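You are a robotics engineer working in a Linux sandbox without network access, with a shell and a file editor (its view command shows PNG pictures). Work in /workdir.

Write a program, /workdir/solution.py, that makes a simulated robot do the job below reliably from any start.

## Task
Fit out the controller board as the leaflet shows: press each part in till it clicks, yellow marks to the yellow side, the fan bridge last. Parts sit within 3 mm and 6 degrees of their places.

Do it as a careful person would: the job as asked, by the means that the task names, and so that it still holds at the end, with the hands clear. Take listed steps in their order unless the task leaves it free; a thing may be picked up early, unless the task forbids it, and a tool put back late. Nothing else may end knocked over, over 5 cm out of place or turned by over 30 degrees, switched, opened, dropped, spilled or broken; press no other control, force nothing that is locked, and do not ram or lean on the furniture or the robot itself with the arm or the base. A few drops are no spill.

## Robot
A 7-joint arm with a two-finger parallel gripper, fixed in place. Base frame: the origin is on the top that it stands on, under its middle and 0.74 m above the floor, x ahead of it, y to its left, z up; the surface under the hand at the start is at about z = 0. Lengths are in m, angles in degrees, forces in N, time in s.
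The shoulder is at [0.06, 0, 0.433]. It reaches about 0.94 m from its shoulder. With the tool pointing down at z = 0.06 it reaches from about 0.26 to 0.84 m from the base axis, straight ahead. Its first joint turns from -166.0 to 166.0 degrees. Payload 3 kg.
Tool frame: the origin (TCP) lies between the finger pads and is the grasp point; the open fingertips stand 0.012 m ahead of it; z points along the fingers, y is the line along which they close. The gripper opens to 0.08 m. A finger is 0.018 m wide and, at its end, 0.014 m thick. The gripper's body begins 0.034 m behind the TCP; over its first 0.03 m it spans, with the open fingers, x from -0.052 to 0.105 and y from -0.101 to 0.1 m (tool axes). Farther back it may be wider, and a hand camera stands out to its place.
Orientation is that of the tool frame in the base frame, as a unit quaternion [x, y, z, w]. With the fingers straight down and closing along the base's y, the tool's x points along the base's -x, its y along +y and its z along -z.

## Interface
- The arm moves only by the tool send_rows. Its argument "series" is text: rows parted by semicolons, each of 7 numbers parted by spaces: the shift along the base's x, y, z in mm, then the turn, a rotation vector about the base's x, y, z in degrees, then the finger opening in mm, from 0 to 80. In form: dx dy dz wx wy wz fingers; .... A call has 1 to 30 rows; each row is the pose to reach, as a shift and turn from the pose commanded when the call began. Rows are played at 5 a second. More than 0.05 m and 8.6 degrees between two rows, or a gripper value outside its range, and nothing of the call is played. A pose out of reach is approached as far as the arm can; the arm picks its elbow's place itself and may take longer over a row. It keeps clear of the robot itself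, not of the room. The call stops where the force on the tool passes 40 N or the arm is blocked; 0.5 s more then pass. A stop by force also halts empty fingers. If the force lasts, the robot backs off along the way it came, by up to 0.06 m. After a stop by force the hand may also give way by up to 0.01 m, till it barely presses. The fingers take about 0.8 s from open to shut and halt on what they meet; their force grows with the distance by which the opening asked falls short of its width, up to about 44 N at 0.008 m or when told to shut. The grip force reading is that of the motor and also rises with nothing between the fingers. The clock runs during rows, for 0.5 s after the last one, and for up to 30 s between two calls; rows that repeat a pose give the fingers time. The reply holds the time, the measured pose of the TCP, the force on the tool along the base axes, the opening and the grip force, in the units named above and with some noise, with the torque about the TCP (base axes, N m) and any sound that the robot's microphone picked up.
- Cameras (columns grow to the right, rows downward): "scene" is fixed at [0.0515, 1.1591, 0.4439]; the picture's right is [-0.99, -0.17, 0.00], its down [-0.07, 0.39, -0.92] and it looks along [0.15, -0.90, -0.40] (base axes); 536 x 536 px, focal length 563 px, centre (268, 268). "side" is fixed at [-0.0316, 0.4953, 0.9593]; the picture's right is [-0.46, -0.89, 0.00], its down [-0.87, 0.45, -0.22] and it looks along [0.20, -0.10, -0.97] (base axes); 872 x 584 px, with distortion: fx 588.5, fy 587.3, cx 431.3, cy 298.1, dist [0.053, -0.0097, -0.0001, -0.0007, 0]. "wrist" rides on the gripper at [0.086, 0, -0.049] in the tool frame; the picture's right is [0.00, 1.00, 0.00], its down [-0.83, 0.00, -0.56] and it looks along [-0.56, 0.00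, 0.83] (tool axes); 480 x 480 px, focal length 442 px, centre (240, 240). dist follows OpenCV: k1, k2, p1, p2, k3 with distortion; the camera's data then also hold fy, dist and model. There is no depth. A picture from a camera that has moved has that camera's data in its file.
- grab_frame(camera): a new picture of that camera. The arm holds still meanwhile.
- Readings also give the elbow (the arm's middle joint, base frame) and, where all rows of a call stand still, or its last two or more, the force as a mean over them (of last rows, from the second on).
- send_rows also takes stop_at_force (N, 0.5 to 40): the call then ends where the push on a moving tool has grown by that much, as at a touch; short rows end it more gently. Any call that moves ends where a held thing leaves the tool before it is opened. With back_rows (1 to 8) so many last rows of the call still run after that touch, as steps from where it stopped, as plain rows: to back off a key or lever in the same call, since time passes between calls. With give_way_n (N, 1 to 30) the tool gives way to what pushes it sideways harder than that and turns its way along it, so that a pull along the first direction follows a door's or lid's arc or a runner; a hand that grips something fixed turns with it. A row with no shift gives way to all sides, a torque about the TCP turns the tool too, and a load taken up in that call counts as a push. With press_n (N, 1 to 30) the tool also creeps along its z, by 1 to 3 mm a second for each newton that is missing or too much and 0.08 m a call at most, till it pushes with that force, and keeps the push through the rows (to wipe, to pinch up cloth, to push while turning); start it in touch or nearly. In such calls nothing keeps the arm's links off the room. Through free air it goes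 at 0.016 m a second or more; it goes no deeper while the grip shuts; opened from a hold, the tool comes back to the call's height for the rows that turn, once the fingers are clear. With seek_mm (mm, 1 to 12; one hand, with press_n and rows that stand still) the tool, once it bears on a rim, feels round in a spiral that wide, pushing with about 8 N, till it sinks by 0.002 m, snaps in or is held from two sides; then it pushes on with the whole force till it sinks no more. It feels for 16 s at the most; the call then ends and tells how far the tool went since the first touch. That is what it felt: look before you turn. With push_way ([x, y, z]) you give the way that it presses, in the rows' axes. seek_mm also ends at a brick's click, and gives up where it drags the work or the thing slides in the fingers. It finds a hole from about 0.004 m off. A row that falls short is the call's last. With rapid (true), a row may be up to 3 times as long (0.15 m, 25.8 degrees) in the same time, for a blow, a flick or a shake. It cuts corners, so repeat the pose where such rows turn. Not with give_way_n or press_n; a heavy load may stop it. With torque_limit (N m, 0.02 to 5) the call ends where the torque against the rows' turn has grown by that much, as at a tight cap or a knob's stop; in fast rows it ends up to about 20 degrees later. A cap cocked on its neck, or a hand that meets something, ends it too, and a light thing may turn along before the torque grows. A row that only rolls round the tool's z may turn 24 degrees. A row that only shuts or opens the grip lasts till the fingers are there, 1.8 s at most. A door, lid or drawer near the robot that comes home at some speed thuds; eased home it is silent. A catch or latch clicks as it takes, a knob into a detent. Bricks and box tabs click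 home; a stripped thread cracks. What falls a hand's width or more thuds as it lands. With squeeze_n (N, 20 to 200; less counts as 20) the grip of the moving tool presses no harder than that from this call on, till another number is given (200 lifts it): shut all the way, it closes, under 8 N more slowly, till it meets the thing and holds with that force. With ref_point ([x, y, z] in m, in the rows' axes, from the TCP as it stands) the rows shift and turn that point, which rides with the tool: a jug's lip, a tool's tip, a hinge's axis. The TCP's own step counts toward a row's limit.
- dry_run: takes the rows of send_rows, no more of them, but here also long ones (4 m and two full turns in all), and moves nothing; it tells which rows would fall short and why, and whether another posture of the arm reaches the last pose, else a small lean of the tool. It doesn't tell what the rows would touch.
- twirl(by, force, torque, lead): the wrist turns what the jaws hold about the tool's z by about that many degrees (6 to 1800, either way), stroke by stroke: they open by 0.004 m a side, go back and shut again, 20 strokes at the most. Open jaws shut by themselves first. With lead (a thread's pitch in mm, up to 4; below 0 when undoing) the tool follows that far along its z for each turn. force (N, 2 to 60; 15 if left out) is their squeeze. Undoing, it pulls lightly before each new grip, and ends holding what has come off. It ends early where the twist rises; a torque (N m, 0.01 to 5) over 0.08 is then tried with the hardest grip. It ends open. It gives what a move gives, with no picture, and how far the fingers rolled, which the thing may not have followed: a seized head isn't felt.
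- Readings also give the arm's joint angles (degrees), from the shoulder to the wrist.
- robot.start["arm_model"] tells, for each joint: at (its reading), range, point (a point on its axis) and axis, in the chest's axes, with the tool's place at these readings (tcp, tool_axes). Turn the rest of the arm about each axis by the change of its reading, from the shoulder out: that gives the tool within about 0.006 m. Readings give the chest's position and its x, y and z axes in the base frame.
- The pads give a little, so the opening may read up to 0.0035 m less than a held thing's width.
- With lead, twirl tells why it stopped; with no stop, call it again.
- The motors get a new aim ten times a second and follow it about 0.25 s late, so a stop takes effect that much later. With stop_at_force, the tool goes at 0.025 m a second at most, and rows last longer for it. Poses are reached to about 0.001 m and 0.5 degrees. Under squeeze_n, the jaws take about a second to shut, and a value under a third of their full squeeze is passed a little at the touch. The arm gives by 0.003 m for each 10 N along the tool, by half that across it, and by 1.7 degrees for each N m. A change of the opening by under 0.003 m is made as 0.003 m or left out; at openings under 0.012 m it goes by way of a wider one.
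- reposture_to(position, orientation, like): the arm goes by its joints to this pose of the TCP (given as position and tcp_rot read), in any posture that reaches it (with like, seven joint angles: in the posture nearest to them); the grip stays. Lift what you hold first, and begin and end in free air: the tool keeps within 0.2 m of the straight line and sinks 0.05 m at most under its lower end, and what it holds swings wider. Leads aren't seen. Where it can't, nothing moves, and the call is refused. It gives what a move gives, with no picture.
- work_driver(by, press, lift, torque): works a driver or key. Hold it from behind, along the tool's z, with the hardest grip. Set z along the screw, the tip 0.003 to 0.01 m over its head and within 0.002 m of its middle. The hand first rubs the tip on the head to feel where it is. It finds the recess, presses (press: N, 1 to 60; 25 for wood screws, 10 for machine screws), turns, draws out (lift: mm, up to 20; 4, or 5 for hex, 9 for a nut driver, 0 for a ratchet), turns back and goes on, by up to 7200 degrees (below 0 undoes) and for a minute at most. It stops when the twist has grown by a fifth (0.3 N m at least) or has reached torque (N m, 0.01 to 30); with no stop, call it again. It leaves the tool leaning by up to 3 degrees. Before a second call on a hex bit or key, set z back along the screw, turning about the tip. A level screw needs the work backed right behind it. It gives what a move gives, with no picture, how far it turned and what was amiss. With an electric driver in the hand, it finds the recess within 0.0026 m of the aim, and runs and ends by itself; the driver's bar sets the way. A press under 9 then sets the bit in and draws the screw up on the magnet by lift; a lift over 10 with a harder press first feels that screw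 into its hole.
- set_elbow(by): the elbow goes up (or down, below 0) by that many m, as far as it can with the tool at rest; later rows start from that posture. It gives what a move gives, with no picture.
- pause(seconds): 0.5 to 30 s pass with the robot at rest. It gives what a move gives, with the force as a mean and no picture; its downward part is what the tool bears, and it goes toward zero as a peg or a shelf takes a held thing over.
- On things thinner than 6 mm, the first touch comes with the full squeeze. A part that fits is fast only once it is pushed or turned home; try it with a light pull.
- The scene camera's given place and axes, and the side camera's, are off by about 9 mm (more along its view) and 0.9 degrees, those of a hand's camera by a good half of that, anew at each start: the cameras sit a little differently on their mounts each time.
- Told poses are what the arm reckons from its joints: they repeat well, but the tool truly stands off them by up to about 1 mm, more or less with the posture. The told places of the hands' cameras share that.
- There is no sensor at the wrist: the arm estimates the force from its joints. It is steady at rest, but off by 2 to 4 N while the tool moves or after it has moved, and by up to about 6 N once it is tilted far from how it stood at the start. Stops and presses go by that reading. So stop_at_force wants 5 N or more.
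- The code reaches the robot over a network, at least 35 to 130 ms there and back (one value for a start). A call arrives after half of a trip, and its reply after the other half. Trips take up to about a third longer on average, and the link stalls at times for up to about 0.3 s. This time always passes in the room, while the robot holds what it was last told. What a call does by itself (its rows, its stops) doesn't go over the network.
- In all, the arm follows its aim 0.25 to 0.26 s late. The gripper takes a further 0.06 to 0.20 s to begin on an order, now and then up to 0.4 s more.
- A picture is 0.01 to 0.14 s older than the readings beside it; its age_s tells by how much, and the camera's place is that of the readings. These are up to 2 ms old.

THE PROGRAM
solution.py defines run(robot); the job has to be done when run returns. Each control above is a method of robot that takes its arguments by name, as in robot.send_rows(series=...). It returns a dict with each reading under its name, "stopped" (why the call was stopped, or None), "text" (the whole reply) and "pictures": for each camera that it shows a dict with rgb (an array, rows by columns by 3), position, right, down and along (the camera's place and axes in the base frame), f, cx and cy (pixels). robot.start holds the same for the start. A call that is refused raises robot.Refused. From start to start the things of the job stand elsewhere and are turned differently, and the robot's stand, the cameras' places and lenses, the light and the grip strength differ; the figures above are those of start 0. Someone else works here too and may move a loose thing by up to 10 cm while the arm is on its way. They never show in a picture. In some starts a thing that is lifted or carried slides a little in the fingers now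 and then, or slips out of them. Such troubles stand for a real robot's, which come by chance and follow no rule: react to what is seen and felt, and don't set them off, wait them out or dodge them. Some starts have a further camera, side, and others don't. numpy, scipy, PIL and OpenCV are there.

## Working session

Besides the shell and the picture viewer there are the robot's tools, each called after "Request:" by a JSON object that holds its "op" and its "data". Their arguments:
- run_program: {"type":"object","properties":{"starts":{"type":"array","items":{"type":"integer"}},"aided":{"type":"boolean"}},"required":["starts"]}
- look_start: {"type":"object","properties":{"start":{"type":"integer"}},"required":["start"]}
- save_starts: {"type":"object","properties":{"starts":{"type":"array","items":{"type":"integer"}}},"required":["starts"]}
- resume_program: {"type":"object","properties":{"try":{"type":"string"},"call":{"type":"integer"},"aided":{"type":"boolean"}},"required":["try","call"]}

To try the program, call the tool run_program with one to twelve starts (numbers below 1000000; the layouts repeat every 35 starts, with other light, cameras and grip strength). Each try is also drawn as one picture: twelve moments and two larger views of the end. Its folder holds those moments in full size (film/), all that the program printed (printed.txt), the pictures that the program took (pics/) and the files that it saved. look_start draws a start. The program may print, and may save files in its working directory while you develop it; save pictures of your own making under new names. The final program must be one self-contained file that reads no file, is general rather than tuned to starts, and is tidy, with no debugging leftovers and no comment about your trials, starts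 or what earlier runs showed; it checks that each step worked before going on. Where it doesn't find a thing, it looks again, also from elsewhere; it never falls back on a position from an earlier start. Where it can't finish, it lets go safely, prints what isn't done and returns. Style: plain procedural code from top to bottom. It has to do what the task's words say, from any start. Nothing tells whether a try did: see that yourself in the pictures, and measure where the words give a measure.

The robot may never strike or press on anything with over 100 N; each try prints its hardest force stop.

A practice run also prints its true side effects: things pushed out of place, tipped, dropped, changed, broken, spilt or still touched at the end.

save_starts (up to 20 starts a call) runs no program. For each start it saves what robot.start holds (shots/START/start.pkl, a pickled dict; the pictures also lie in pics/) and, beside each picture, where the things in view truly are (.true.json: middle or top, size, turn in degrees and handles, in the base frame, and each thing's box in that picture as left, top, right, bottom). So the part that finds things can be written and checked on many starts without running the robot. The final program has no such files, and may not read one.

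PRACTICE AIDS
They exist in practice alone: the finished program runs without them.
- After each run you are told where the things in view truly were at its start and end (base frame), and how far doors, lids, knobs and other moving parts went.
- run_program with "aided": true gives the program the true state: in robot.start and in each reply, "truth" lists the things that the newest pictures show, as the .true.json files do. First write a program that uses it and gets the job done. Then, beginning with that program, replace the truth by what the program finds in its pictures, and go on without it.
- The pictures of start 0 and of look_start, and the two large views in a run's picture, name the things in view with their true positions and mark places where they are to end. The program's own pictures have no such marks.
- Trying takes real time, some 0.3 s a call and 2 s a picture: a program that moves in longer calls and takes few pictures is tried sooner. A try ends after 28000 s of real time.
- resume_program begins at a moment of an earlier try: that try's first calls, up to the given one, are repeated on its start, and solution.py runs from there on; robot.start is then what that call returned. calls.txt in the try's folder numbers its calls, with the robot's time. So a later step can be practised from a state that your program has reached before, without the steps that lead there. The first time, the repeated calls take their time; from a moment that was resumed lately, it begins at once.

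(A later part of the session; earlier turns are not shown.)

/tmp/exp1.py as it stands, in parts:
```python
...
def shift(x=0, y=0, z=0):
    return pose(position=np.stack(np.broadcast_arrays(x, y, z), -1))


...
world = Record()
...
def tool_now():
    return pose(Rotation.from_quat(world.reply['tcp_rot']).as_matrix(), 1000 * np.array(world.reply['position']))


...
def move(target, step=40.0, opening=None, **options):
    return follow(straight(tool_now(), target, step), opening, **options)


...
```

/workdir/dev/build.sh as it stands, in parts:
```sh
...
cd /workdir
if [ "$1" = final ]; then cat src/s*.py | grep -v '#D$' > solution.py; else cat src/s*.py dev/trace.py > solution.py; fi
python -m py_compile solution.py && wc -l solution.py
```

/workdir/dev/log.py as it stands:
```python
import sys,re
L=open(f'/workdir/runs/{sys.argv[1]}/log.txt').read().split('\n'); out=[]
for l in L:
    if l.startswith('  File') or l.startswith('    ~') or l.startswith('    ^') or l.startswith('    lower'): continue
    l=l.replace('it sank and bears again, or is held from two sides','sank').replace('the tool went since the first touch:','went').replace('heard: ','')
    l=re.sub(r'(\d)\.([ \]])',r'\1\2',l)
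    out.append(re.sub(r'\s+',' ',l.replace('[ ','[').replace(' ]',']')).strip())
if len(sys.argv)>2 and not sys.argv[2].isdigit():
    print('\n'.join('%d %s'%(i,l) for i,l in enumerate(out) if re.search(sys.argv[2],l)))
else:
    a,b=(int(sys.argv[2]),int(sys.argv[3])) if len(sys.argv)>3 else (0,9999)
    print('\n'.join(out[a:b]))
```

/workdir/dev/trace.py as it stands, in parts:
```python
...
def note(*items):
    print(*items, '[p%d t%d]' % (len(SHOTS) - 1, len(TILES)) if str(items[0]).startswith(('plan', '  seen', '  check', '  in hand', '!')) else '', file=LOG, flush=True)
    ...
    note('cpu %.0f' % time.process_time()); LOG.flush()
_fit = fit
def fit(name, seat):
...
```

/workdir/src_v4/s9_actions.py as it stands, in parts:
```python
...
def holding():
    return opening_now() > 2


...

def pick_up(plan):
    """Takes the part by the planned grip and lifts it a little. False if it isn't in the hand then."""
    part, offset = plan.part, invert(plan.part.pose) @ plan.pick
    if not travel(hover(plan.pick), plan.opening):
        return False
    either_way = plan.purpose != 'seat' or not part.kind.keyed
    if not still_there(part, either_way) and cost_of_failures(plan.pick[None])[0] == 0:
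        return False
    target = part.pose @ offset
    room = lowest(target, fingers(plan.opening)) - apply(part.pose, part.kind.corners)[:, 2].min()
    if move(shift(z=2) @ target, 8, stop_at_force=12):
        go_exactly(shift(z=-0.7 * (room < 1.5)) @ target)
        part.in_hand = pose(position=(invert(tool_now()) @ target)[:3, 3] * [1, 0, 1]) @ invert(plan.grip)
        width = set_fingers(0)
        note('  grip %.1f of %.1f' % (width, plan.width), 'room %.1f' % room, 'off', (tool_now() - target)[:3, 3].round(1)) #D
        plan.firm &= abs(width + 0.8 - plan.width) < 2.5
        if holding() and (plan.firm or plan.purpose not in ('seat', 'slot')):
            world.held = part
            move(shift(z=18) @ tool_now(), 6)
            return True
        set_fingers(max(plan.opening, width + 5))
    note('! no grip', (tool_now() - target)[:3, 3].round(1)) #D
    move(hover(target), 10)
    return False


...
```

```bash
cd /workdir; for s in 31 66 101 136 171 206; do echo "== $s"; grep -v "rough\|  seen\|   stop None\|holder q" runs/037_start$s/log.txt | cut -c1-230; done
```

```text
== 31
variant 0 
plan seat w23 o33 c2.8 pick -0 place +0 at (18.0 -10.0 34.6) tilt 0 (193.4 20.5 19.1) tilt 0 [p11 t2]
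  check moved [1.5 0.8 1.4] 1.0 [505. 632. 562. 400. 633.] [0.15 0.26 0.19 0.11 0.26] [p12 t2]
before grip z 0.0 F [0.7 0.8 0.7] T [0.02 0.11 0.03] w 32.8 t 89 
gripped z 0.0 F [-1.7  3.1  2. ] T [0.06 0.01 0.03] w 22.4 t 92 
    gripped [('grey relay', [0.38, 0.082, 0.03], -43.0, 2, [0.015, 0.045]), ('controller b', [0.502, 0.233, 0.029], -135.0, 0, [0.012, 0.046]), ('controller k', [0.509, 0.226, 0.011], -135.0, 0, [0.0, 0.022])] 
   > in row 2: the force on the tool changed by as much as was asked  [-1.  1.  2.] 
lift stopped stopped in row 2: the force on the tool changed by as much as was asked; the commanded pose now lies on the row's line, as far along as the tool got [-0.7, 1.0, 2.0] 
lifted z 0.0 F [0.2 3.4 1.9] T [ 0.08 -0.08  0.05] w 22.4 t 95 
    lifted [('grey relay', [0.38, 0.082, 0.03], -43.0, 2, [0.015, 0.045]), ('controller b', [0.502, 0.233, 0.029], -135.0, 0, [0.012, 0.046]), ('controller k', [0.509, 0.226, 0.011], -135.0, 0, [0.0, 0.022])] 
at 4 z 0.3 F [ 2.8  4.2 -9.1] T [ 0.08 -0.16  0.02] w 22.4 t 98 
hold z 1.5 F [ 2.2  4.  -5.3] T [ 0.05 -0.07  0.  ] w 22.4 t 108 
hold z 2.2 F [ 1.8  3.8 -3.2] T [ 0.03 -0.04 -0.02] w 22.4 t 119 
hold z 2.7 F [ 1.5  3.5 -1.5] T [ 0.01 -0.01 -0.04] w 22.4 t 130 
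hold z 3.0 F [ 1.3  3.4 -0.4] T [ 0.   -0.05 -0.04] w 22.4 t 140 
hold z 3.3 F [1.2 3.1 0.1] T [ 0.01 -0.04 -0.06] w 22.4 t 151 
hold z 3.4 F [1.2 3.  0.6] T [-0.01 -0.03 -0.06] w 22.4 t 162 
hold z 3.5 F [1.  2.8 1. ] T [-0.01 -0.02 -0.06] w 22.4 t 172 
hold z 3.6 F [1.1 2.6 1.3] T [ 0.01  0.   -0.07] w 22.4 t 183 
    held [('grey relay', [0.38, 0.081, 0.034], -44.0, 3, [0.019, 0.049]), ('controller b', [0.502, 0.233, 0.029], -135.0, 0, [0.012, 0.046]), ('controller k', [0.509, 0.226, 0.011], -135.0, 0, [0.0, 0.022])] 
hold z 8.1 F [-0.1  1.1  2.6] T [-0.07  0.02  0.08] w 22.4 t 194 
hold z 8.1 F [-0.2  1.2  2.6] T [-0.08  0.    0.09] w 22.4 t 205 
hold z 8.1 F [-0.1  1.1  2.6] T [-0.08  0.02  0.09] w 22.4 t 216 
hold z 8.1 F [-0.1  1.2  2.6] T [-0.08  0.02  0.05] w 22.4 t 226 
    end [('grey relay', [0.38, 0.081, 0.039], -43.0, 3, [0.024, 0.054]), ('controller b', [0.502, 0.233, 0.029], -135.0, 0, [0.012, 0.046]), ('controller k', [0.509, 0.226, 0.011], -135.0, 0, [0.0, 0.022])] 
lift stopped None 
lifted z 14.0 F [0.2 0.6 1.9] T [-0.13  0.12  0.02] w 22.4 t 230 
    lifted [('grey relay', [0.38, 0.081, 0.044], -43.0, 3, [0.029, 0.059]), ('controller b', [0.502, 0.233, 0.029], -135.0, 0, [0.012, 0.046]), ('controller k', [0.509, 0.226, 0.011], -135.0, 0, [0.0, 0.022])] 
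cpu 62 
== 66
variant 1 
plan seat w23 o33 c2.7 pick -0 place +0 at (18.0 -10.0 34.6) tilt 0 (193.4 20.6 19.3) tilt 0 [p11 t2]
  check moved [1.2 0.7 1.2] 0.0 [517. 605. 539. 366. 463.] [0.23 0.31 0.26 0.16 0.21] [p12 t2]
before grip z -0.1 F [0.7 1.5 0.3] T [-0.16  0.14 -0.03] w 33.3 t 89 
gripped z 0.1 F [-0.9  2.9  0.5] T [-0.08  0.11 -0.03] w 22.5 t 92 
    gripped [('grey relay', [0.38, 0.082, 0.03], -43.0, 2, [0.015, 0.045]), ('controller b', [0.502, 0.233, 0.029], -135.0, 0, [0.012, 0.046]), ('controller k', [0.509, 0.226, 0.011], -135.0, 0, [0.0, 0.022])] 
   > in row 3: the force on the tool changed by as much as was asked  [0. 1. 0.] 
lift stopped stopped in row 3: the force on the tool changed by as much as was asked; the commanded pose now lies on the row's line, as far along as the tool got [0.4, 1.3, 0.0] 
lifted z 0.1 F [-1.5  2.2  0.5] T [-0.1   0.1  -0.02] w 22.5 t 95 
    lifted [('grey relay', [0.38, 0.082, 0.03], -43.0, 2, [0.015, 0.045]), ('controller b', [0.502, 0.233, 0.029], -135.0, 0, [0.012, 0.046]), ('controller k', [0.509, 0.226, 0.011], -135.0, 0, [0.0, 0.022])] 
at 4 z 0.4 F [ -0.5   3.1 -10.8] T [-0.07  0.06 -0.02] w 22.5 t 98 
cycle 0 z 2.4 F [  1.    2.6 -15.2] T [ 0.15  0.18 -0.08] w 22.5 t 105 
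cycle 1 z 4.1 F [  1.3   0.2 -13.1] T [-0.01  0.05 -0.12] w 22.5 t 112 
cycle 2 z 5.6 F [ -0.1   2.5 -12.3] T [ 0.    0.14 -0.15] w 22.5 t 119 
     [('grey relay', [0.38, 0.082, 0.034], -43.0, 3, [0.02, 0.049]), ('controller b', [0.502, 0.233, 0.029], -135.0, 0, [0.012, 0.046]), ('controller k', [0.509, 0.226, 0.011], -135.0, 0, [0.0, 0.022])] 
cycle 3 z 8.7 F [0.4 0.3 0.5] T [-0.02 -0.01 -0.07] w 22.5 t 126 
cycle 4 z 7.5 F [ 1.6 -0.8  4. ] T [0.1  0.2  0.12] w 22.5 t 133 
cycle 5 z 7.6 F [-0.5 -0.6  6.4] T [0.06 0.04 0.03] w 22.5 t 140 
     [('grey relay', [0.38, 0.082, 0.036], -43.0, 3, [0.021, 0.051]), ('controller b', [0.502, 0.233, 0.029], -135.0, 0, [0.012, 0.046]), ('controller k', [0.509, 0.226, 0.011], -135.0, 0, [0.0, 0.022])] 
cycle 6 z 7.7 F [ 1.1 -0.4  4.4] T [ 0.04  0.23 -0.04] w 22.5 t 148 
cycle 7 z 7.7 F [ 1.7 -0.5  4.8] T [ 0.14  0.26 -0.02] w 22.5 t 155 
cycle 8 z 8.4 F [ 0.3 -0.4 -0.2] T [0.22 0.1  0.03] w 22.5 t 162 
     [('grey relay', [0.38, 0.082, 0.037], -44.0, 3, [0.022, 0.052]), ('controller b', [0.502, 0.233, 0.029], -135.0, 0, [0.012, 0.046]), ('controller k', [0.509, 0.226, 0.011], -135.0, 0, [0.0, 0.022])] 
cycle 9 z 10.7 F [ 1.4  0.1 -0.3] T [0.   0.06 0.08] w 22.5 t 169 
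    end [('grey relay', [0.379, 0.081, 0.039], -43.0, 3, [0.024, 0.054]), ('controller b', [0.502, 0.233, 0.029], -135.0, 0, [0.012, 0.046]), ('controller k', [0.509, 0.226, 0.011], -135.0, 0, [0.0, 0.022])] 
lift stopped None 
lifted z 16.5 F [ 1.2 -0.3 -1.7] T [0.01 0.2  0.06] w 22.0 t 172 
    lifted [('grey relay', [0.383, 0.086, 0.032], -43.0, 32, [0.015, 0.049]), ('controller b', [0.502, 0.233, 0.029], -135.0, 0, [0.012, 0.046]), ('controller k', [0.509, 0.226, 0.011], -135.0, 0, [0.0, 0.022])] 
cpu 52 
== 101
variant 2 
plan seat w23 o33 c2.8 pick -0 place +0 at (18.0 -10.0 34.6) tilt 0 (193.2 20.4 19.1) tilt 0 [p11 t2]
  check moved [1.3 1.1 1.6] 0.0 [470. 599. 507. 394. 402.] [0.2  0.28 0.22 0.15 0.16] [p12 t2]
before grip z 0.0 F [0.1 0.5 0.9] T [-0.17 -0.03 -0.07] w 33.0 t 90 
gripped z 0.1 F [0.2 0.3 1.7] T [-0.19 -0.05 -0.12] w 22.4 t 93 
    gripped [('grey relay', [0.38, 0.082, 0.03], -43.0, 2, [0.015, 0.045]), ('controller b', [0.502, 0.233, 0.029], -135.0, 0, [0.012, 0.046]), ('controller k', [0.509, 0.226, 0.011], -135.0, 0, [0.0, 0.022])] 
   > in row 3: the force on the tool changed by as much as was asked  [0. 1. 2.] 
lift stopped stopped in row 3: the force on the tool changed by as much as was asked; the commanded pose now lies on the row's line, as far along as the tool got [0.4, 0.8, 1.5] 
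lifted z 0.1 F [0.2 0.9 1.5] T [-0.18 -0.05 -0.13] w 22.4 t 95 
    lifted [('grey relay', [0.38, 0.082, 0.03], -43.0, 2, [0.015, 0.045]), ('controller b', [0.502, 0.233, 0.029], -135.0, 0, [0.012, 0.046]), ('controller k', [0.509, 0.226, 0.011], -135.0, 0, [0.0, 0.022])] 
at 4 z 0.4 F [  0.8   1.2 -10.8] T [-0.17 -0.11 -0.14] w 22.4 t 98 
cycle 0 z 3.6 F [  0.7   4.3 -11.2] T [ 0.06 -0.28  0.04] w 22.4 t 105 
cycle 1 z 5.4 F [ 1.8  4.7 -4.3] T [-0.1   0.02 -0.18] w 22.4 t 112 
cycle 2 z 5.9 F [ 2.3  5.  -1.3] T [ 0.05  0.06 -0.12] w 22.4 t 119 
     [('grey relay', [0.379, 0.082, 0.033], -44.0, 2, [0.018, 0.048]), ('controller b', [0.502, 0.233, 0.029], -135.0, 0, [0.012, 0.046]), ('controller k', [0.509, 0.226, 0.011], -135.0, 0, [0.0, 0.022])] 
cycle 3 z 6.1 F [1.4 0.5 1.6] T [-0.14  0.22 -0.01] w 22.4 t 127 
cycle 4 z 6.6 F [2.4 0.6 3.1] T [-0.06  0.3  -0.07] w 22.4 t 134 
cycle 5 z 7.3 F [ 2.4 -0.8  2.9] T [-0.02  0.17 -0.07] w 22.4 t 141 
     [('grey relay', [0.379, 0.082, 0.034], -44.0, 2, [0.019, 0.049]), ('controller b', [0.502, 0.233, 0.029], -135.0, 0, [0.012, 0.046]), ('controller k', [0.509, 0.226, 0.011], -135.0, 0, [0.0, 0.022])] 
cycle 6 z 7.8 F [-1.7  1.8  3.2] T [-0.11  0.1  -0.17] w 22.4 t 148 
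cycle 7 z 10.0 F [-1.5 -0.8  3.4] T [ 0.04 -0.23 -0.07] w 22.4 t 155 
cycle 8 z 8.0 F [1.2 0.3 1.2] T [-0.11  0.19 -0.03] w 22.4 t 163 
     [('grey relay', [0.38, 0.081, 0.037], -43.0, 2, [0.022, 0.052]), ('controller b', [0.501, 0.234, 0.029], -135.0, 0, [0.012, 0.046]), ('controller k', [0.508, 0.226, 0.011], -135.0, 0, [0.0, 0.022])] 
cycle 9 z 10.6 F [-0.1  0.6  0.4] T [-0.19  0.   -0.1 ] w 22.4 t 171 
    end [('grey relay', [0.38, 0.083, 0.037], -43.0, 3, [0.022, 0.052]), ('controller b', [0.501, 0.234, 0.029], -135.0, 0, [0.012, 0.046]), ('controller k', [0.508, 0.226, 0.011], -135.0, 0, [0.0, 0.022])] 
lift stopped None 
lifted z 15.8 F [-0.7  0.9 -0.7] T [-0.11  0.01 -0.15] w 22.4 t 174 
    lifted [('grey relay', [0.38, 0.083, 0.043], -43.0, 3, [0.028, 0.058]), ('controller b', [0.501, 0.234, 0.029], -135.0, 0, [0.012, 0.046]), ('controller k', [0.508, 0.226, 0.011], -135.0, 0, [0.0, 0.022])] 
cpu 51 
== 136
variant 3 
plan seat w23 o33 c2.7 pick +0 place +0 at (18.0 -10.0 34.6) tilt 0 (193.3 20.3 22.1) tilt 0 [p11 t2]
  check moved [0.2 0.1 0.2] 0.0 [542. 542. 394. 371. 311.] [0.29 0.29 0.21 0.17 0.14] [p12 t2]
before grip z 0.0 F [2.4 0.8 1.4] T [-0.04  0.33 -0.17] w 33.2 t 92 
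gripped z 0.0 F [2.9 0.7 1.4] T [-0.07  0.34 -0.2 ] w 22.7 t 95 
    gripped [('grey relay', [0.38, 0.082, 0.03], -43.0, 2, [0.015, 0.045]), ('controller b', [0.502, 0.233, 0.029], -135.0, 0, [0.012, 0.046]), ('controller k', [0.509, 0.226, 0.011], -135.0, 0, [0.0, 0.022])] 
   > in row 3: the force on the tool changed by as much as was asked  [3. 1. 1.] 
lift stopped stopped in row 3: the force on the tool changed by as much as was asked; the commanded pose now lies on the row's line, as far along as the tool got [2.6, 0.9, 1.4] 
lifted z 0.1 F [2.5 0.8 1.5] T [-0.06  0.36 -0.21] w 22.7 t 98 
    lifted [('grey relay', [0.38, 0.082, 0.03], -43.0, 2, [0.015, 0.045]), ('controller b', [0.502, 0.233, 0.029], -135.0, 0, [0.012, 0.046]), ('controller k', [0.509, 0.226, 0.011], -135.0, 0, [0.0, 0.022])] 
at 4 z 0.4 F [  3.    1.2 -11. ] T [-0.07  0.3  -0.22] w 22.7 t 101 
cycle 0 z 3.3 F [  1.3  -0.7 -10.6] T [ 0.13  0.17 -0.37] w 22.7 t 108 
cycle 1 z 5.2 F [ 2.3  2.2 -4.3] T [-0.15  0.35 -0.43] w 22.4 t 115 
cycle 2 z 6.0 F [ 1.   0.6 -1.2] T [-0.11  0.29 -0.4 ] w 22.4 t 123 
     [('grey relay', [0.38, 0.082, 0.033], -42.0, 4, [0.018, 0.048]), ('controller b', [0.502, 0.233, 0.029], -135.0, 0, [0.012, 0.046]), ('controller k', [0.509, 0.226, 0.011], -135.0, 0, [0.0, 0.022])] 
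cycle 3 z 6.0 F [-0.8  0.   3.5] T [-0.03  0.16 -0.35] w 22.4 t 130 
cycle 4 z 6.0 F [-1.3 -0.8  2.3] T [ 0.18  0.13 -0.45] w 22.4 t 137 
cycle 5 z 6.8 F [ 0.4  0.3 -0.2] T [-0.04  0.25 -0.4 ] w 22.4 t 145 
     [('grey relay', [0.38, 0.082, 0.033], -43.0, 4, [0.018, 0.048]), ('controller b', [0.502, 0.233, 0.029], -135.0, 0, [0.012, 0.046]), ('controller k', [0.509, 0.226, 0.011], -135.0, 0, [0.0, 0.022])] 
cycle 6 z 7.7 F [-0.8  1.2 -0.1] T [-0.1   0.18 -0.43] w 22.4 t 152 
cycle 7 z 8.8 F [ 0.2  0.5 -0.7] T [-0.19  0.22 -0.35] w 22.4 t 159 
cycle 8 z 9.4 F [ 0.9 -0.9  1.5] T [-0.09  0.28 -0.39] w 22.4 t 167 
     [('grey relay', [0.38, 0.082, 0.033], -43.0, 4, [0.018, 0.049]), ('controller b', [0.502, 0.233, 0.029], -135.0, 0, [0.012, 0.046]), ('controller k', [0.509, 0.226, 0.011], -135.0, 0, [0.0, 0.022])] 
cycle 9 z 9.9 F [ 0.1  2.8 -0.9] T [-0.02 -0.1  -0.34] w 22.4 t 174 
    end [('grey relay', [0.38, 0.082, 0.034], -43.0, 5, [0.019, 0.049]), ('controller b', [0.502, 0.233, 0.029], -135.0, 0, [0.012, 0.046]), ('controller k', [0.509, 0.226, 0.011], -135.0, 0, [0.0, 0.022])] 
   > in row 3: the force on the tool changed by as much as was asked  [-1.  0.  2.] 
lift stopped stopped in row 3: the force on the tool changed by as much as was asked; the commanded pose now lies on the row's line, as far along as the tool got 
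lifted z 10.0 F [-1.1  0.3  1.7] T [-0.09  0.02 -0.28] w 22.4 t 177 
    lifted [('grey relay', [0.38, 0.082, 0.034], -43.0, 4, [0.019, 0.049]), ('controller b', [0.502, 0.233, 0.029], -135.0, 0, [0.012, 0.046]), ('controller k', [0.509, 0.226, 0.011], -135.0, 0, [0.0, 0.022])] 
cpu 53 
== 171
variant 4 
plan seat w23 o33 c2.7 pick +0 place +0 at (18.0 -10.0 34.6) tilt 0 (193.5 20.3 21.9) tilt 0 [p11 t2]
  check moved [ 0.3 -0.1  0.1] 0.0 [581. 585. 427. 392. 572.] [0.31 0.31 0.22 0.19 0.31] [p12 t2]
before grip z -0.1 F [-0.7  0.3 -0.6] T [ 0.08 -0.22 -0.14] w 33.0 t 89 
gripped z -0.1 F [ 0.   2.5 -0.3] T [ 0.17 -0.08 -0.16] w 22.4 t 92 
    gripped [('grey relay', [0.38, 0.082, 0.03], -43.0, 2, [0.015, 0.045]), ('controller b', [0.502, 0.233, 0.029], -135.0, 0, [0.012, 0.046]), ('controller k', [0.509, 0.226, 0.011], -135.0, 0, [0.0, 0.022])] 
   > in row 3: the force on the tool changed by as much as was asked  [-0.  0. -0.] 
lift stopped stopped in row 3: the force on the tool changed by as much as was asked; the commanded pose now lies on the row's line, as far along as the tool got [-0.4, 0.2, -0.1] 
lifted z -0.1 F [-0.5 -0.1 -0.3] T [ 0.14 -0.1  -0.15] w 22.4 t 94 
    lifted [('grey relay', [0.38, 0.082, 0.03], -43.0, 2, [0.015, 0.045]), ('controller b', [0.502, 0.233, 0.029], -135.0, 0, [0.012, 0.046]), ('controller k', [0.509, 0.226, 0.011], -135.0, 0, [0.0, 0.022])] 
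at 4 z 0.2 F [  0.1   0.1 -12.6] T [ 0.16 -0.16 -0.16] w 22.4 t 97 
pry 5 z 1.1 F [  1.4   2.5 -21.1] T [ 0.25  0.   -0.08] w 22.4 t 99 
pry 10 z 4.6 F [ -0.1   1.9 -21.9] T [ 0.2  -0.26 -0.22] w 22.4 t 101 
pry 15 z 5.9 F [  0.7   2.8 -21.1] T [ 0.23 -0.16 -0.44] w 22.4 t 104 
pry 20 z 7.1 F [ -0.9   1.3 -21.7] T [ 0.21 -0.2  -0.32] w 22.4 t 106 
pry 25 z 8.2 F [ -1.6   1.  -21.2] T [ 0.13 -0.01 -0.25] w 22.4 t 108 
pry 30 z 9.2 F [ -2.7  -1.7 -21.6] T [0.19 0.01 0.02] w 22.4 t 111 
pry 35 z 15.0 F [ 0.4 -0.6  1.2] T [ 0.17  0.07 -0.25] w 22.4 t 113 
pry 40 z 10.7 F [-0.1 -0.1  0.5] T [ 0.13 -0.11 -0.01] w 22.4 t 116 
    end [('grey relay', [0.377, 0.083, 0.039], -43.0, 37, [0.021, 0.058]), ('controller b', [0.504, 0.232, 0.029], -134.0, 0, [0.012, 0.046]), ('controller k', [0.512, 0.225, 0.011], -134.0, 0, [0.0, 0.022])] 
lift stopped None 
lifted z 17.0 F [ 0.2 -0.2 -1.1] T [ 0.09 -0.19 -0.19] w 22.4 t 119 
    lifted [('grey relay', [0.377, 0.083, 0.046], -43.0, 37, [0.027, 0.064]), ('controller b', [0.504, 0.232, 0.029], -134.0, 0, [0.012, 0.046]), ('controller k', [0.512, 0.225, 0.011], -134.0, 0, [0.0, 0.022])] 
cpu 52 
== 206
variant 5 
plan seat w23 o33 c2.8 pick -0 place +0 at (18.0 -10.0 34.6) tilt 0 (193.8 20.8 18.3) tilt 0 [p11 t2]
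  check moved [1.3 1.8 1.8] 0.0 [441. 585. 559. 442. 376.] [0.22 0.28 0.27 0.16 0.17] [p12 t2]
before grip z 0.1 F [ 1.4 -0.8  1.4] T [0.06 0.02 0.01] w 33.3 t 87 
gripped z 0.0 F [ 1.  -0.7  1.5] T [0.13 0.04 0.01] w 22.5 t 90 
    gripped [('grey relay', [0.38, 0.082, 0.03], -43.0, 2, [0.015, 0.045]), ('controller b', [0.502, 0.233, 0.029], -135.0, 0, [0.012, 0.046]), ('controller k', [0.509, 0.226, 0.011], -135.0, 0, [0.0, 0.022])] 
   > in row 3: the force on the tool changed by as much as was asked  [ 1. -1.  2.] 
lift stopped stopped in row 3: the force on the tool changed by as much as was asked; the commanded pose now lies on the row's line, as far along as the tool got [0.8, -1.0, 2.1] 
lifted z 0.1 F [ 1.3 -0.9  1.4] T [0.11 0.04 0.01] w 22.5 t 92 
    lifted [('grey relay', [0.38, 0.082, 0.03], -43.0, 2, [0.015, 0.045]), ('controller b', [0.502, 0.233, 0.029], -135.0, 0, [0.012, 0.046]), ('controller k', [0.509, 0.226, 0.011], -135.0, 0, [0.0, 0.022])] 
at 4 z 0.4 F [  1.8  -0.5 -11.1] T [ 0.1  -0.04  0.  ] w 22.5 t 95 
cycle 0 z 2.1 F [  0.3  -2.3 -12.6] T [ 0.09 -0.12 -0.12] w 22.3 t 102 
cycle 1 z 4.0 F [ -0.3  -2.8 -14.3] T [ 0.1  -0.29 -0.26] w 22.3 t 109 
cycle 2 z 5.5 F [ -0.9  -1.6 -12.3] T [-0.11 -0.14 -0.14] w 22.3 t 116 
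     [('grey relay', [0.38, 0.082, 0.035], -44.0, 2, [0.02, 0.05]), ('controller b', [0.502, 0.233, 0.029], -135.0, 0, [0.012, 0.046]), ('controller k', [0.509, 0.226, 0.011], -135.0, 0, [0.0, 0.022])] 
cycle 3 z 8.7 F [-0.3 -0.5 -1.1] T [ 0.25 -0.43 -0.04] w 22.3 t 123 
cycle 4 z 8.5 F [-1.8 -1.5  6.1] T [ 0.04 -0.12 -0.08] w 22.3 t 130 
cycle 5 z 8.8 F [-1.8  1.6 10.3] T [-0.07 -0.05 -0.18] w 22.3 t 137 
     [('grey relay', [0.38, 0.082, 0.036], -43.0, 4, [0.021, 0.051]), ('controller b', [0.502, 0.234, 0.029], -135.0, 0, [0.012, 0.046]), ('controller k', [0.509, 0.226, 0.011], -135.0, 0, [0.0, 0.022])] 
cycle 6 z 8.9 F [-2.4 -1.8 14.6] T [ 0.14 -0.26  0.01] w 22.3 t 145 
cycle 7 z 8.9 F [ 0.4 -0.9 15.4] T [ 0.2   0.07 -0.2 ] w 22.3 t 152 
cycle 8 z 9.0 F [-1.7 -0.6 16.1] T [-0.05 -0.17 -0.09] w 22.3 t 159 
     [('grey relay', [0.379, 0.081, 0.036], -43.0, 5, [0.021, 0.051]), ('controller b', [0.502, 0.233, 0.029], -135.0, 0, [0.012, 0.046]), ('controller k', [0.509, 0.226, 0.011], -135.0, 0, [0.0, 0.022])] 
cycle 9 z 9.1 F [-1.3  0.1 11.9] T [ 0.12 -0.06 -0.12] w 22.3 t 166 
    end [('grey relay', [0.379, 0.081, 0.036], -43.0, 5, [0.021, 0.051]), ('controller b', [0.502, 0.233, 0.029], -135.0, 0, [0.012, 0.046]), ('controller k', [0.509, 0.226, 0.011], -135.0, 0, [0.0, 0.022])] 
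lift stopped None 
lifted z 11.0 F [ 0.9 -0.3 -0.8] T [ 0.08 -0.16 -0.08] w 22.3 t 169 
    lifted [('grey relay', [0.379, 0.081, 0.038], -43.0, 5, [0.023, 0.053]), ('controller b', [0.502, 0.233, 0.029], -135.0, 0, [0.012, 0.046]), ('controller k', [0.509, 0.226, 0.011], -135.0, 0, [0.0, 0.022])] 
cpu 54 
```

```bash
cd /workdir; export OMP_NUM_THREADS=1; python - <<'E'
p='src/s9_actions.py'; s=open(p).read()
s=s.replace('''def pick_up(plan):''','''def draw_up():
    """Lifts the gripped part a little. Where its pins are wedged, keeps up a light pull till they slide out. False if
    they don't."""
    top = shift(z=18) @ tool_now()
    for _ in range(10):
        move(top, 2, stop_at_force=8)
        if not (world.reply['stopped'] and holding()):
            return True
        move(shift(z=4.5) @ tool_now())
        world.reply = world.robot.pause(seconds=12)
        note('! wedged', (tool_now() - top)[2, 3].round(1), world.reply['ft_force']) #D
    return False


def pick_up(plan):''')
s=s.replace('''        if holding() and (plan.firm or plan.purpose not in ('seat', 'slot')):
            world.held = part
            move(shift(z=18) @ tool_now(), 6)
            return True''','''        if holding() and (plan.firm or plan.purpose not in ('seat', 'slot')) and draw_up():
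            world.held = part
            return True''')
open(p,'w').write(s)
p='dev/trace.py'; s=open(p).read()
s=s[:s.index('_fit = fit')]
open(p,'w').write(s)
E
dev/build.sh; cat dev/odd.py; for s in 48 59 60 62 63 65; do python dev/odd.py 035_start$s | cut -c1-200; done
```

```text
1884 solution.py
import sys,re,glob,subprocess,os
SKIP=os.environ.get('SKIP','@'); cur=''
for run in sorted(sum([glob.glob(f'/workdir/runs/{a}*') if '_' not in a else [f'/workdir/runs/{a}'] for a in sys.argv[1:]],[])):
    run=run.split('/')[-1]
    L=subprocess.run(['python','/workdir/dev/log.py',run],capture_output=True,text=True).stdout.split('\n'); print('==',run); line=''
    def nums(s): return [float(x) for x in re.findall(r'-?\d+\.?\d*',s)]
    for i,l in enumerate(L):
        tag=(re.findall(r'\[p\d+ t\d+\]',l)+[''])[0]; odd=None
        if l.startswith('plan'): cur=l
        if SKIP in cur[:20]: continue
        if l.startswith('plan'):
            m=re.match(r'plan (.*?) (seat|stand|lay) ',l); line+=' '+''.join(w[0] for w in m[1].split())+m[1].split()[-1][1]+':'+m[2][:2].replace('se','S').replace('st','u').replace('la','l')
        elif l.startswith(('!','refused')) or l.startswith('Trace') or 'Error' in l: odd=l
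        elif l.startswith('in hand'):
            n=nums(l)
            if max(map(abs,n[:3]))>2 or abs(n[4])>6: odd='hand %s %s %s'%(n[0:3:2],n[4],tag)
        elif l.startswith('check'):
            n=nums(l)
            if sum(x*x for x in n[:3])>9 or n[3]>12: odd='check %s %s'%(n[:4],tag)
        elif l.startswith('grip'):
            n=nums(l)
            if abs(n[0]+0.8-n[1])>2.5: odd=l[:18]
        elif l.startswith('seen') and 'UNSURE' in l and max(nums(l.split('merit')[1].split(']')[0]))>100: odd=re.sub(r'merit.*UNSURE','UNSURE',l)
        elif l.startswith('>') and not re.match(r'> in row \d+: (sank|the force on the tool changed)',l): odd=l[:90]
        elif l.startswith('sought') and 'clicks 0' in l: odd=l
        elif l.startswith('pressed') and l.endswith(' 0'): odd=l
        if odd: print(line,'\n   ',i,odd) if line else print('   ',i,odd); line=''
    print(line)
== 035_start48
 bdr:u bdr:S bdr:l bdr:u 
    42 refused it found no way there; nothing moved [97 75 -2 57 -59 72 -51] [77 64 -0 72 -52 39 103] [135 729 77] [278 738 92]
== 035_start59
 bdr:u bdr:S bdr:S bdr:l 
    52 ! no grip [1 3 11.7] [p32 t27]
    57 ! look around [p35 t37]
 bdr:l bdr:u bdr:S rdr:l rdr:u rdr:S rfu:l 
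    111 grip 12.5 of 19.3 
== 035_start60
 bdr:u bdr:S bdr:l bdr:u 
    42 refused it found no way there; nothing moved [-84 29 0 145 46 37 -173] [-97 37 0 138 51 65 4] [139 -321 73] [142 -303 87]
 bdr:S bdr:l bdr:u 
    75 refused it found no way there; nothing moved [-85 33 1 147 96 32 -180] [-96 32 0 147 84 58 0] [134 -321 47] [155 -322 89]
 bdr:S rdr:u rdr:S rfu:l 
    109 grip 20.5 of 24.7 
== 035_start62
 bdr:u bdr:S bdr:u bdr:S bdr:l bdr:u bdr:S rdr:u rdr:S rfu:l 
    93 grip 11.8 of 19.3 
== 035_start63
== 035_start65
 bdr:l bdr:u bdr:S bdr:l bdr:u bdr:S bdr:l 
    66 grip 23.2 of 20.2 
 bdr:u 
    73 refused it found no way there; nothing moved [51 48 -0 101 -59 71 -32] [ 13 28 0 129 -1 61 -181] [530 347 127] [438 86 136]Traceback (most recent call last):
  File "/workdir/dev/odd.py", line 12, in <module>
    m=re.match(r'plan (.*?) (seat|stand|lay) ',l); line+=' '+''.join(w[0] for w in m[1].split())+m[1].split()[-1][1]+':'+m[2][:2].replace('se','S').replace('st','u').replace('la','l')
                                                                                   ~^^^
TypeError: 'NoneType' object is not subscriptable
Traceback (most recent call last):
  File "/workdir/dev/odd.py", line 12, in <module>
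    m=re.match(r'plan (.*?) (seat|stand|lay) ',l); line+=' '+''.join(w[0] for w in m[1].split())+m[1].split()[-1][1]+':'+m[2][:2].replace('se','S').replace('st','u').replace('la','l')
                                                                                   ~^^^
TypeError: 'NoneType' object is not subscriptable
Traceback (most recent call last):
  File "/workdir/dev/odd.py", line 12, in <module>
    m=re.match(r'plan (.*?) (seat|stand|lay) ',l); line+=' '+''.join(w[0] for w in m[1].split())+m[1].split()[-1][1]+':'+m[2][:2].replace('se','S').replace('st','u').replace('la','l')
                                                                                   ~^^^
TypeError: 'NoneType' object is not subscriptable
Traceback (most recent call last):
  File "/workdir/dev/odd.py", line 12, in <module>
    m=re.match(r'plan (.*?) (seat|stand|lay) ',l); line+=' '+''.join(w[0] for w in m[1].split())+m[1].split()[-1][1]+':'+m[2][:2].replace('se','S').replace('st','u').replace('la','l')
                                                                                   ~^^^
TypeError: 'NoneType' object is not subscriptable
Traceback (most recent call last):
  File "/workdir/dev/odd.py", line 12, in <module>
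    m=re.match(r'plan (.*?) (seat|stand|lay) ',l); line+=' '+''.join(w[0] for w in m[1].split())+m[1].split()[-1][1]+':'+m[2][:2].replace('se','S').replace('st','u').replace('la','l')
                                                                                   ~^^^
TypeError: 'NoneType' object is not subscriptable
Traceback (most recent call last):
  File "/workdir/dev/odd.py", line 12, in <module>
    m=re.match(r'plan (.*?) (seat|stand|lay) ',l); line+=' '+''.join(w[0] for w in m[1].split())+m[1].split()[-1][1]+':'+m[2][:2].replace('se','S').replace('st','u').replace('la','l')
                                                                                   ~^^^
TypeError: 'NoneType' object is not subscriptable
```

```bash
cd /workdir; export OMP_NUM_THREADS=1; sed -i "s/(seat|stand|lay) /(seat|stand|lay|slot) /" dev/odd.py; for s in 48 59 60 62 63 65 68 69 78 89 90; do python dev/odd.py 035_start$s | cut -c1-170; done
```

```text
== 035_start48
 bdr:u bdr:S bdr:l bdr:u 
    42 refused it found no way there; nothing moved [97 75 -2 57 -59 72 -51] [77 64 -0 72 -52 39 103] [135 729 77] [278 738 92]
 bdr:S bdr:l bdr:u bdr:S rdr:S rfu:l rfu:sl rfu:S bfu:l bfu:S ra:S re:u re:S mst:S pl:u pl:S pl:l 
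    196 grip 13.0 of 20.8 
 pl:u pl:S fbr:S
== 035_start59
 bdr:u bdr:S bdr:S bdr:l 
    52 ! no grip [1 3 11.7] [p32 t27]
    57 ! look around [p35 t37]
 bdr:l bdr:u bdr:S rdr:l rdr:u rdr:S rfu:l 
    111 grip 12.5 of 19.3 
 rfu:sl rfu:S bfu:l bfu:sl bfu:S ra:S re:u re:S mst:S pl:l pl:u 
    198 refused it found no way there; nothing moved [-44 24 7 170 -21 -14 -77] [-103 15 54 171 -59 5 -51] [312 -113 94] [313 -113 154]
    201 refused it found no way there; nothing moved [-48 33 -0 151 74 56 -5] [-19 26 0 152 83 33 -177] [311 -112 76] [365 -64 80]
 pl:S pl:u pl:S fbr:S
== 035_start60
 bdr:u bdr:S bdr:l bdr:u 
    42 refused it found no way there; nothing moved [-84 29 0 145 46 37 -173] [-97 37 0 138 51 65 4] [139 -321 73] [142 -303 87]
 bdr:S bdr:l bdr:u 
    75 refused it found no way there; nothing moved [-85 33 1 147 96 32 -180] [-96 32 0 147 84 58 0] [134 -321 47] [155 -322 89]
 bdr:S rdr:u rdr:S rfu:l 
    109 grip 20.5 of 24.7 
 rfu:l rfu:sl rfu:S bfu:l bfu:sl 
    142 refused it found no way there; nothing moved [-59 10 -0 154 92 52 20] [-38 25 -0 120 31 63 -150] [344 -269 193] [497 -247 204]
 bfu:S ra:S re:u 
    176 > thing left the tool [-0 -1 0]
    177 ! dropped [p87 t85]
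 re:u 
    182 refused it found no way there; nothing moved [-93 36 4 142 49 39 -175] [-92 31 0 148 72 51 2] [122 -320 47] [153 -300 81]
 re:S mst:S pl:u 
    211 refused it found no way there; nothing moved [-75 30 -0 152 31 47 -2] [-77 28 0 146 80 39 -170] [163 -199 77] [201 -336 86]
 pl:S pl:l pl:u 
    234 refused it found no way there; nothing moved [-86 35 3 142 62 35 -175] [-95 33 0 143 67 55 4] [151 -328 44] [141 -324 81]
 pl:S fbr:S
== 035_start62
 bdr:u bdr:S bdr:u bdr:S bdr:l bdr:u bdr:S rdr:u rdr:S rfu:l 
    93 grip 11.8 of 19.3 
 rfu:sl 
    99 ! no route [p50 t45]
 rfu:S bfu:l bfu:sl bfu:S ra:S re:u re:S mst:S pl:u 
    184 ! no route [p86 t88]
    185 ! replan stand w20 o0 c3.1 pick -30 place +56 at (222.1 70.2 19.0) tilt 4 [p86 t88]
 pl:S pl:u pl:S fbr:S
== 035_start63
 bdr:u bdr:S bdr:l bdr:u bdr:S bdr:l bdr:u bdr:S rdr:l rdr:u rdr:S rfu:l rfu:sl rfu:S bfu:l bfu:sl bfu:S ra:S re:l re:u re:S mst:S pl:l pl:u pl:S pl:l pl:u pl:S fbr:S
== 035_start65
 bdr:l bdr:u bdr:S bdr:l bdr:u bdr:S bdr:l 
    66 grip 23.2 of 20.2 
 bdr:u 
    73 refused it found no way there; nothing moved [51 48 -0 101 -59 71 -32] [ 13 28 0 129 -1 61 -181] [530 347 127] [438 86 136]
 bdr:S rdr:l rdr:u rdr:S rfu:l rfu:sl rfu:S bfu:l bfu:sl bfu:S ra:S re:l re:u re:S mst:S pl:l pl:u 
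    213 refused it found no way there; nothing moved [-19 37 0 136 53 61 6] [ -6 28 0 145 46 37 -171] [397 3 76] [399 2 79]
 pl:S pl:u 
    232 refused it found no way there; nothing moved [-19 27 2 159 69 30 -191] [-23 33 0 146 66 55 1] [283 -39 65] [369 -9 79]
 pl:S fbr:S
== 035_start68
 bdr:u bdr:S bdr:S bdr:l bdr:u bdr:S rdr:l 
    71 refused it found no way there; nothing moved [81 84 3 41 22 44 -32] [ 90 71 -0 54 -13 73 -172] [128 812 51] [100 705 81]
    72 > in row 6: the held thing left the tool [-1 1 -3]
    73 ! dropped [p31 t29]
 rdr:l rdr:u 
    83 refused it found no way there; nothing moved [104 68 -13 68 -28 52 116] [82 64 -0 76 -92 40 -51] [84 730 74] [229 750 89]
 rdr:S rfu:l rfu:sl rfu:S bfu:l bfu:S ra:S re:u re:S mst:S pl:l pl:u pl:S pl:l pl:u pl:S fbr:S
== 035_start69
 bdr:l bdr:u bdr:S bdr:u bdr:S bdr:u bdr:S rdr:u rdr:S rfu:l rfu:sl rfu:S bfu:l bfu:sl 
    124 refused it found no way there; nothing moved [54 72 -2 64 -59 71 -47] [40 66 -0 68 -44 52 115] [600 466 74] [673 423 83]
 bfu:S ra:S re:u 
    156 refused it found no way there; nothing moved [ 12 14 4 164 51 30 -175] [-35 41 2 141 72 56 -2] [286 94 115] [373 -58 47]
 re:S mst:S pl:l pl:u pl:S pl:l pl:u 
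    214 refused it found no way there; nothing moved [-30 33 1 151 94 57 -6] [ -3 26 0 153 85 33 -177] [374 -30 77] [369 26 79]
 pl:S fbr:S
== 035_start78
 bdr:u bdr:S 
    27 sought to [0.1 1 1.3] of 6.0 clicks 0 width 10.7
 bdr:u 
    36 refused it found no way there; nothing moved [70 46 3 104 81 51 38] [ 55 22 0 143 65 38 -156] [142 642 133] [247 361 128]
 bdr:S bdr:l bdr:u bdr:S rdr:l rdr:u rdr:S rfu:l rfu:sl rfu:S bfu:l bfu:l 
    128 grip 11.7 of 19.3 
 bfu:sl bfu:S ra:u ra:S re:u re:S mst:S pl:l pl:u 
    206 refused it found no way there; nothing moved [26 34 2 144 71 54 3] [ 36 34 2 143 63 36 -175] [290 244 77] [293 245 50]
 pl:S pl:u pl:S fbr:S 
    244 > went [0.0001, -0.0009, 0.0] [-0 2 8]
    245 sought to [-0.6 -0.9 1.1] of 8.0 clicks 0 width 39.0
    249 pressed to 2.0 clicks 0
    253 pressed to 1.4 clicks 0
    257 pressed to 2.0 clicks 0
    261 pressed to 1.3 clicks 0
    265 pressed to 2.2 clicks 0
    269 pressed to 1.3 clicks 0
 fbr:S
== 035_start89
 bdr:u bdr:S bdr:l bdr:u bdr:S bdr:l bdr:u bdr:S rdr:l 
    84 grip 25.3 of 29.3 
 rdr:u rdr:S rfu:l rfu:sl rfu:S 
    121 > in row 10: the force on the tool passed its limit at 40 N (the readings are from a went 
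 bfu:S ra:S re:l re:u 
    161 refused it found no way there; nothing moved [ 21 36 6 141 49 38 -172] [20 31 0 148 94 51 1] [328 208 47] [337 215 82]
 re:S mst:S pl:u 
    192 refused it found no way there; nothing moved [ 44 36 4 138 50 22 -161] [43 16 0 148 95 62 18] [324 305 47] [263 386 205]
 pl:S pl:u 
    211 refused it found no way there; nothing moved [ 27 34 4 147 36 37 -178] [22 33 0 141 49 54 5] [273 180 47] [308 194 79]
 pl:S fbr:S
== 035_start90
 bdr:u bdr:S bdr:u bdr:S bdr:u bdr:S rdr:l rdr:u rdr:S rfu:l rfu:sl rfu:S bfu:l bfu:sl bfu:S 
    131 > in row 10: the force on the tool passed its limit at 40 N (the readings are from a went 
 ra:S re:l re:u re:S mst:S mst:S pl:l pl:u pl:S pl:l pl:u 
    220 refused it found no way there; nothing moved [ 8 33 1 154 89 56 -8] [ 43 27 0 149 82 33 -172] [286 164 76] [279 262 80]
 pl:S fbr:S
```

```bash
cd /workdir; export OMP_NUM_THREADS=1; python dev/log.py 035_start78 236 290 | cut -c1-200; python dev/log.py 035_start90 | grep -n "plan memory" -A13 | cut -c1-200 | head -40; python dev/log.py 035_start90 124 137 | cut -c1-220; python dev/log.py 035_start89 115 126 | cut -c1-220
```

```text
> in row 11: the force on the tool changed by as much as was asked [-1 -2 4]
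pressed to -0.2 clicks 1
seen fan bridge (-185.6 94.0 21.5) tilt 0 merit 3321.0 0.28 [p107 t117]
plan fan bridge seat w40 o50 c3.1 pick +0 place +0 at (0.0 32.0 46.0) tilt 0 t=1335 [p107 t119]
check moved [0.4 2.3 0.3] 0.0 [3425 3426 3502 3045 3227] [0.24 0.24 0.18 0.19 0.18] [p108 t119]
grip 39.0 of 40.0 room 22.9 off [0.2 -1.6 -0.5]
in hand [-0.3 0 -0.4] [0.1 0.4 -0] q 0.23 [p109 t120]
board [1 0.4 0.3] [0.1 -0.2 0.1] q 0.26
> went [0.0001, -0.0009, 0.0] [-0 2 8]
sought to [-0.6 -0.9 1.1] of 8.0 clicks 0 width 39.0
> in row 8: the force on the tool changed by as much as was asked [-0 0 3]
touch at 2.2
> in row 10: the force on the tool changed by as much as was asked [-0 -1 6]
pressed to 2.0 clicks 0
> in row 10: the force on the tool changed by as much as was asked [0 -1 4]
touch at 1.8
> in row 12: the force on the tool changed by as much as was asked [-1 -1 7]
pressed to 1.4 clicks 0
> in row 8: the force on the tool changed by as much as was asked [0 1 4]
touch at 2.3
> in row 11: the force on the tool changed by as much as was asked [-0 1 7]
pressed to 2.0 clicks 0
> in row 10: the force on the tool changed by as much as was asked [-1 -1 4]
touch at 1.4
> in row 12: the force on the tool changed by as much as was asked [-1 -2 6]
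pressed to 1.3 clicks 0
> in row 8: the force on the tool changed by as much as was asked [0 -1 4]
touch at 2.5
> in row 10: the force on the tool changed by as much as was asked [1 -1 7]
pressed to 2.2 clicks 0
> in row 10: the force on the tool changed by as much as was asked [-0 -1 5]
touch at 1.4
> in row 12: the force on the tool changed by as much as was asked [0 -0 6]
pressed to 1.3 clicks 0
seen fan bridge (-0.2 31.9 47.4) tilt 0 merit 1570.0 0.34 [p111 t122]
plan fan bridge seat w40 o50 c3.1 pick +0 place +0 at (0.0 32.0 46.0) tilt 0 t=1452 [p111 t124]
check moved [0.2 0.4 0.1] 0.0 [2854 2854 2239 2158 2204] [0.38 0.38 0.29 0.28 0.27] [p112 t124]
grip 39.0 of 40.0 room 22.9 off [0.1 -0 0]
in hand [-0.2 -0 -0.2] [0 -0.1 0] q 0.22 [p113 t125]
board [0.6 -0 0] [-0.1 -0.1 0] q 0.25
> in row 10: sank went [-0.0001, -0.0002, -0.0011] | snap [-0 2 3]
sought to [-0 -0 0.4] of 8.0 clicks 1 width 39.0
> in row 9: the force on the tool changed by as much as was asked [-1 -1 4]
touch at 1.1
> in row 9: the force on the tool changed by as much as was asked [-1 -3 9]
pressed to 1.0 clicks 1
> in row 10: the force on the tool changed by as much as was asked [-0 -0 4]
touch at 0.9
> in row 10: the force on the tool changed by as much as was asked [-0 -0 4]
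pressed to 0.9 clicks 1
cpu 219

175:plan memory stick seat w17 o27 c10.4 pick +27 place +27 at (52.0 -48.0 34.6) tilt 0 t=977 [p83 t82]
176-check moved [0 0 -0] 0.0 [-0 -0 -13 -13 -14] [0 0 0 0 0] [p84 t82]
177-seen memory stick (261.5 -25.7 21.5) tilt 0 merit 151.0 0.24 [p86 t83]
178:plan memory stick seat w17 o27 c12.2 pick +39 place +39 at (52.0 -48.0 34.6) tilt 0 t=988 [p86 t85]
179-check moved [0.1 -0.4 0] 1.0 [250 255 115 116 95] [0.26 0.26 0.16 0.15 0.26] [p87 t85]
180-grip 16.3 of 16.8 room 14.5 off [-0.3 -0.5 0.2]
181-in hand [-0.1 -0.1 -0.1] [0 -0.1 0] q 0.27 [p88 t86]
182-board [-0.4 -0.2 -0.1] [0.1 0.2 0] q 0.32
183-> in row 10: sank went [0.0002, -0.0003, -0.0069] | snap [2 1 3]
184-sought to [-0.3 0.3 0.2] of 8.0 clicks 1 width 16.3
185-> in row 9: the force on the tool changed by as much as was asked [2 0 -0]
186-touch at 0.8
187-> in row 10: the force on the tool changed by as much as was asked [2 1 2]
188-pressed to 0.7 clicks 1
189-seen plug (248.6 97.2 18.1) tilt 90 merit 516.0 0.25 [p90 t88]
190-plan plug lay w21 o31 c7.3 pick +18 place +18 at (266.5 93.1 18.5) tilt 90 t=1037 [p90 t90]
191-check moved [0.5 -0.8 -0.3] 1.0 [466 639 633 423 466] [0.16 0.28 0.27 0.15 0.16] [p91 t90]
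dipped at -1.0 to 0.8
seen blue fuse (-255.0 10.6 21.8) tilt 0 merit 133.0 0.33 [p64 t58]
plan blue fuse seat w5 o15 c4.0 pick +0 place +0 at (-28.0 -8.0 34.6) tilt 0 t=712 [p64 t60]
check moved [0.2 0.1 -0.1] 0.0 [202 202 163 137 110] [0.26 0.26 0.21 0.19 0.16] [p65 t60]
grip 4.3 of 5.0 room 8.5 off [0 -0.5 -0.9]
in hand [0 0 0] [-0 -0 0] q 0.07 [p66 t61]
board [-0.4 0.2 0.1] [0 0.1 0] q 0.32
> in row 10: the force on the tool passed its limit at 40 N (the readings are from a went [0.0, -0.0006, -0.0051] | snap [1 1 0]
sought to [0.1 0.1 -0.7] of 6.6 clicks 1 width 4.3
> in row 8: the force on the tool changed by as much as was asked [1 0 1]
touch at 1.0
> in row 12: the force on the tool changed by as much as was asked [1 -0 4]
pressed to 0.4 clicks 1
seen red fuse (-255.8 -1.6 21.9) tilt 0 merit 147.0 0.36 [p59 t52]
plan red fuse seat w5 o15 c3.9 pick -0 place +0 at (-70.0 -8.0 34.6) tilt 0 t=682 [p59 t54]
check moved [0.3 -0.7 -0.6] 0.0 [238 245 188 153 156] [0.32 0.33 0.24 0.22 0.2] [p60 t54]
grip 4.5 of 5.0 room 8.5 off [-0.2 -0.2 -0.6]
in hand [-0 0 -0] [-0 0 0] q 0.09 [p61 t55]
board [0.5 -0.1 -0] [-0.1 0 0.1] q 0.37
> in row 10: the force on the tool passed its limit at 40 N (the readings are from a went [-0.0001, -0.0003, -0.0046] | snap [0 1 0]
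sought to [0.4 -0.1 -0.4] of 6.6 clicks 1 width 4.5
> in row 8: the force on the tool changed by as much as was asked [1 0 1]
touch at 1.7
> in row 12: the force on the tool changed by as much as was asked [1 -1 3]
```

```bash
cd /workdir; for f in runs/03[0-5]*/log.txt; do awk -v f=$f '/^plan/{if(last ~ /clicks 0/) print f, plan, "|", last, "|", substr($0,1,30); last=""; plan=substr($0,1,28)} /pressed to/{last=$0} END{if(last ~ /clicks 0/) print f, plan, last, "END"}' $f; done; grep -h "pressed to" runs/03[3-5]*/log.txt | grep -v "clicks 0" | awk '{print $3}' | sort -n | awk '{a[NR]=$1} END{print NR, a[1], a[int(NR*.05)], a[int(NR*.5)], a[int(NR*.95)], a[NR]}'; grep -h "pop" runs/03*/log.txt | cut -c1-200 | head
```

```text
runs/034_start57/log.txt plan red fuse seat w19 o29 c |   pressed to -3.9 clicks 0  | plan red fuse seat w19 o29 c5.
runs/034_start57/log.txt plan red fuse seat w19 o29 c |   pressed to 6.5 clicks 0  | plan blue fuse lay w19 o29 c18
runs/035_start66/log.txt plan fan bridge seat w40 o50 |   pressed to 3.9 clicks 0  | plan fan bridge seat w40 o50 c
runs/035_start66/log.txt plan fan bridge seat w40 o50 |   pressed to 16.4 clicks 0  | plan fan bridge seat w40 o50 c
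runs/035_start66/log.txt plan fan bridge seat w40 o50 |   pressed to -2.3 clicks 0  | plan fan bridge seat w40 o50 c
runs/035_start66/log.txt plan fan bridge seat w40 o50 |   pressed to 12.0 clicks 0  | plan fan bridge seat w40 o50 c
runs/035_start66/log.txt plan fan bridge seat w40 o50   pressed to -0.8 clicks 0  END
runs/035_start78/log.txt plan fan bridge seat w40 o50 |   pressed to 1.3 clicks 0  | plan fan bridge seat w40 o50 c
352 -1.4 -0.7 0.3 1.2 1.6
   >  heard: pop [ 4. -4. 15.] 
   >  heard: pop [ 2. -5.  9.] 
   >  heard: pop [ 1.  2. 10.] 
```

```bash
cd /workdir; grep -l "Traceback" runs/03*/log.txt; grep -n ".\{121,\}" src/s*.py | grep -v '#D$' | cut -c1-60; python -m pyflakes --version; python -m pycodestyle --version; python -m flake8 --version; python --version
```

```text
src/s1_geometry.py:139:            around = np.nonzero(dista
src/s2_models.py:12:           'slate': (-0.07, 0.13, -0.09,
src/s2_models.py:14:           'table': (-0.08, 0.12, -0.09,
src/s4_edges.py:100:    """How strongly, and which way, the 
src/s5_pictures.py:3:# -------------------------------------
src/s5_pictures.py:84:    for point in [patch.middle for pat
src/s5_pictures.py:113:        values, _ = solve(matches, la
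src/s6_colours.py:60:            empty = np.where(cv2.dilate
src/s6_colours.py:84:    points = np.array(points + [(side *
src/s6_colours.py:88:        x, y, heading = grid(np.arange(
src/s7_search.py:23:    return np.r_[np.c_[eye[:3, 3] + dept
src/s7_search.py:35:        kind.turns = np.concatenate([all
src/s7_search.py:99:    return np.concatenate([pose(position
src/s7_search.py:199:    kind, frame = KINDS['relay'], world
src/s7_search.py:218:    return -min(clearance(part.pose[Non
src/s7_search.py:278:        return poses, qualities, values
src/s8_plans.py:209:            if len(barred) < 80 and not 
src/s9_actions.py:29:    frame, quality = track(part, view, 
src/s9_actions.py:84:    frame, quality = fit_edges(part.kin
Python 3.13.15
python3.13: No module named pyflakes
python3.13: No module named pycodestyle
python3.13: No module named flake8
```

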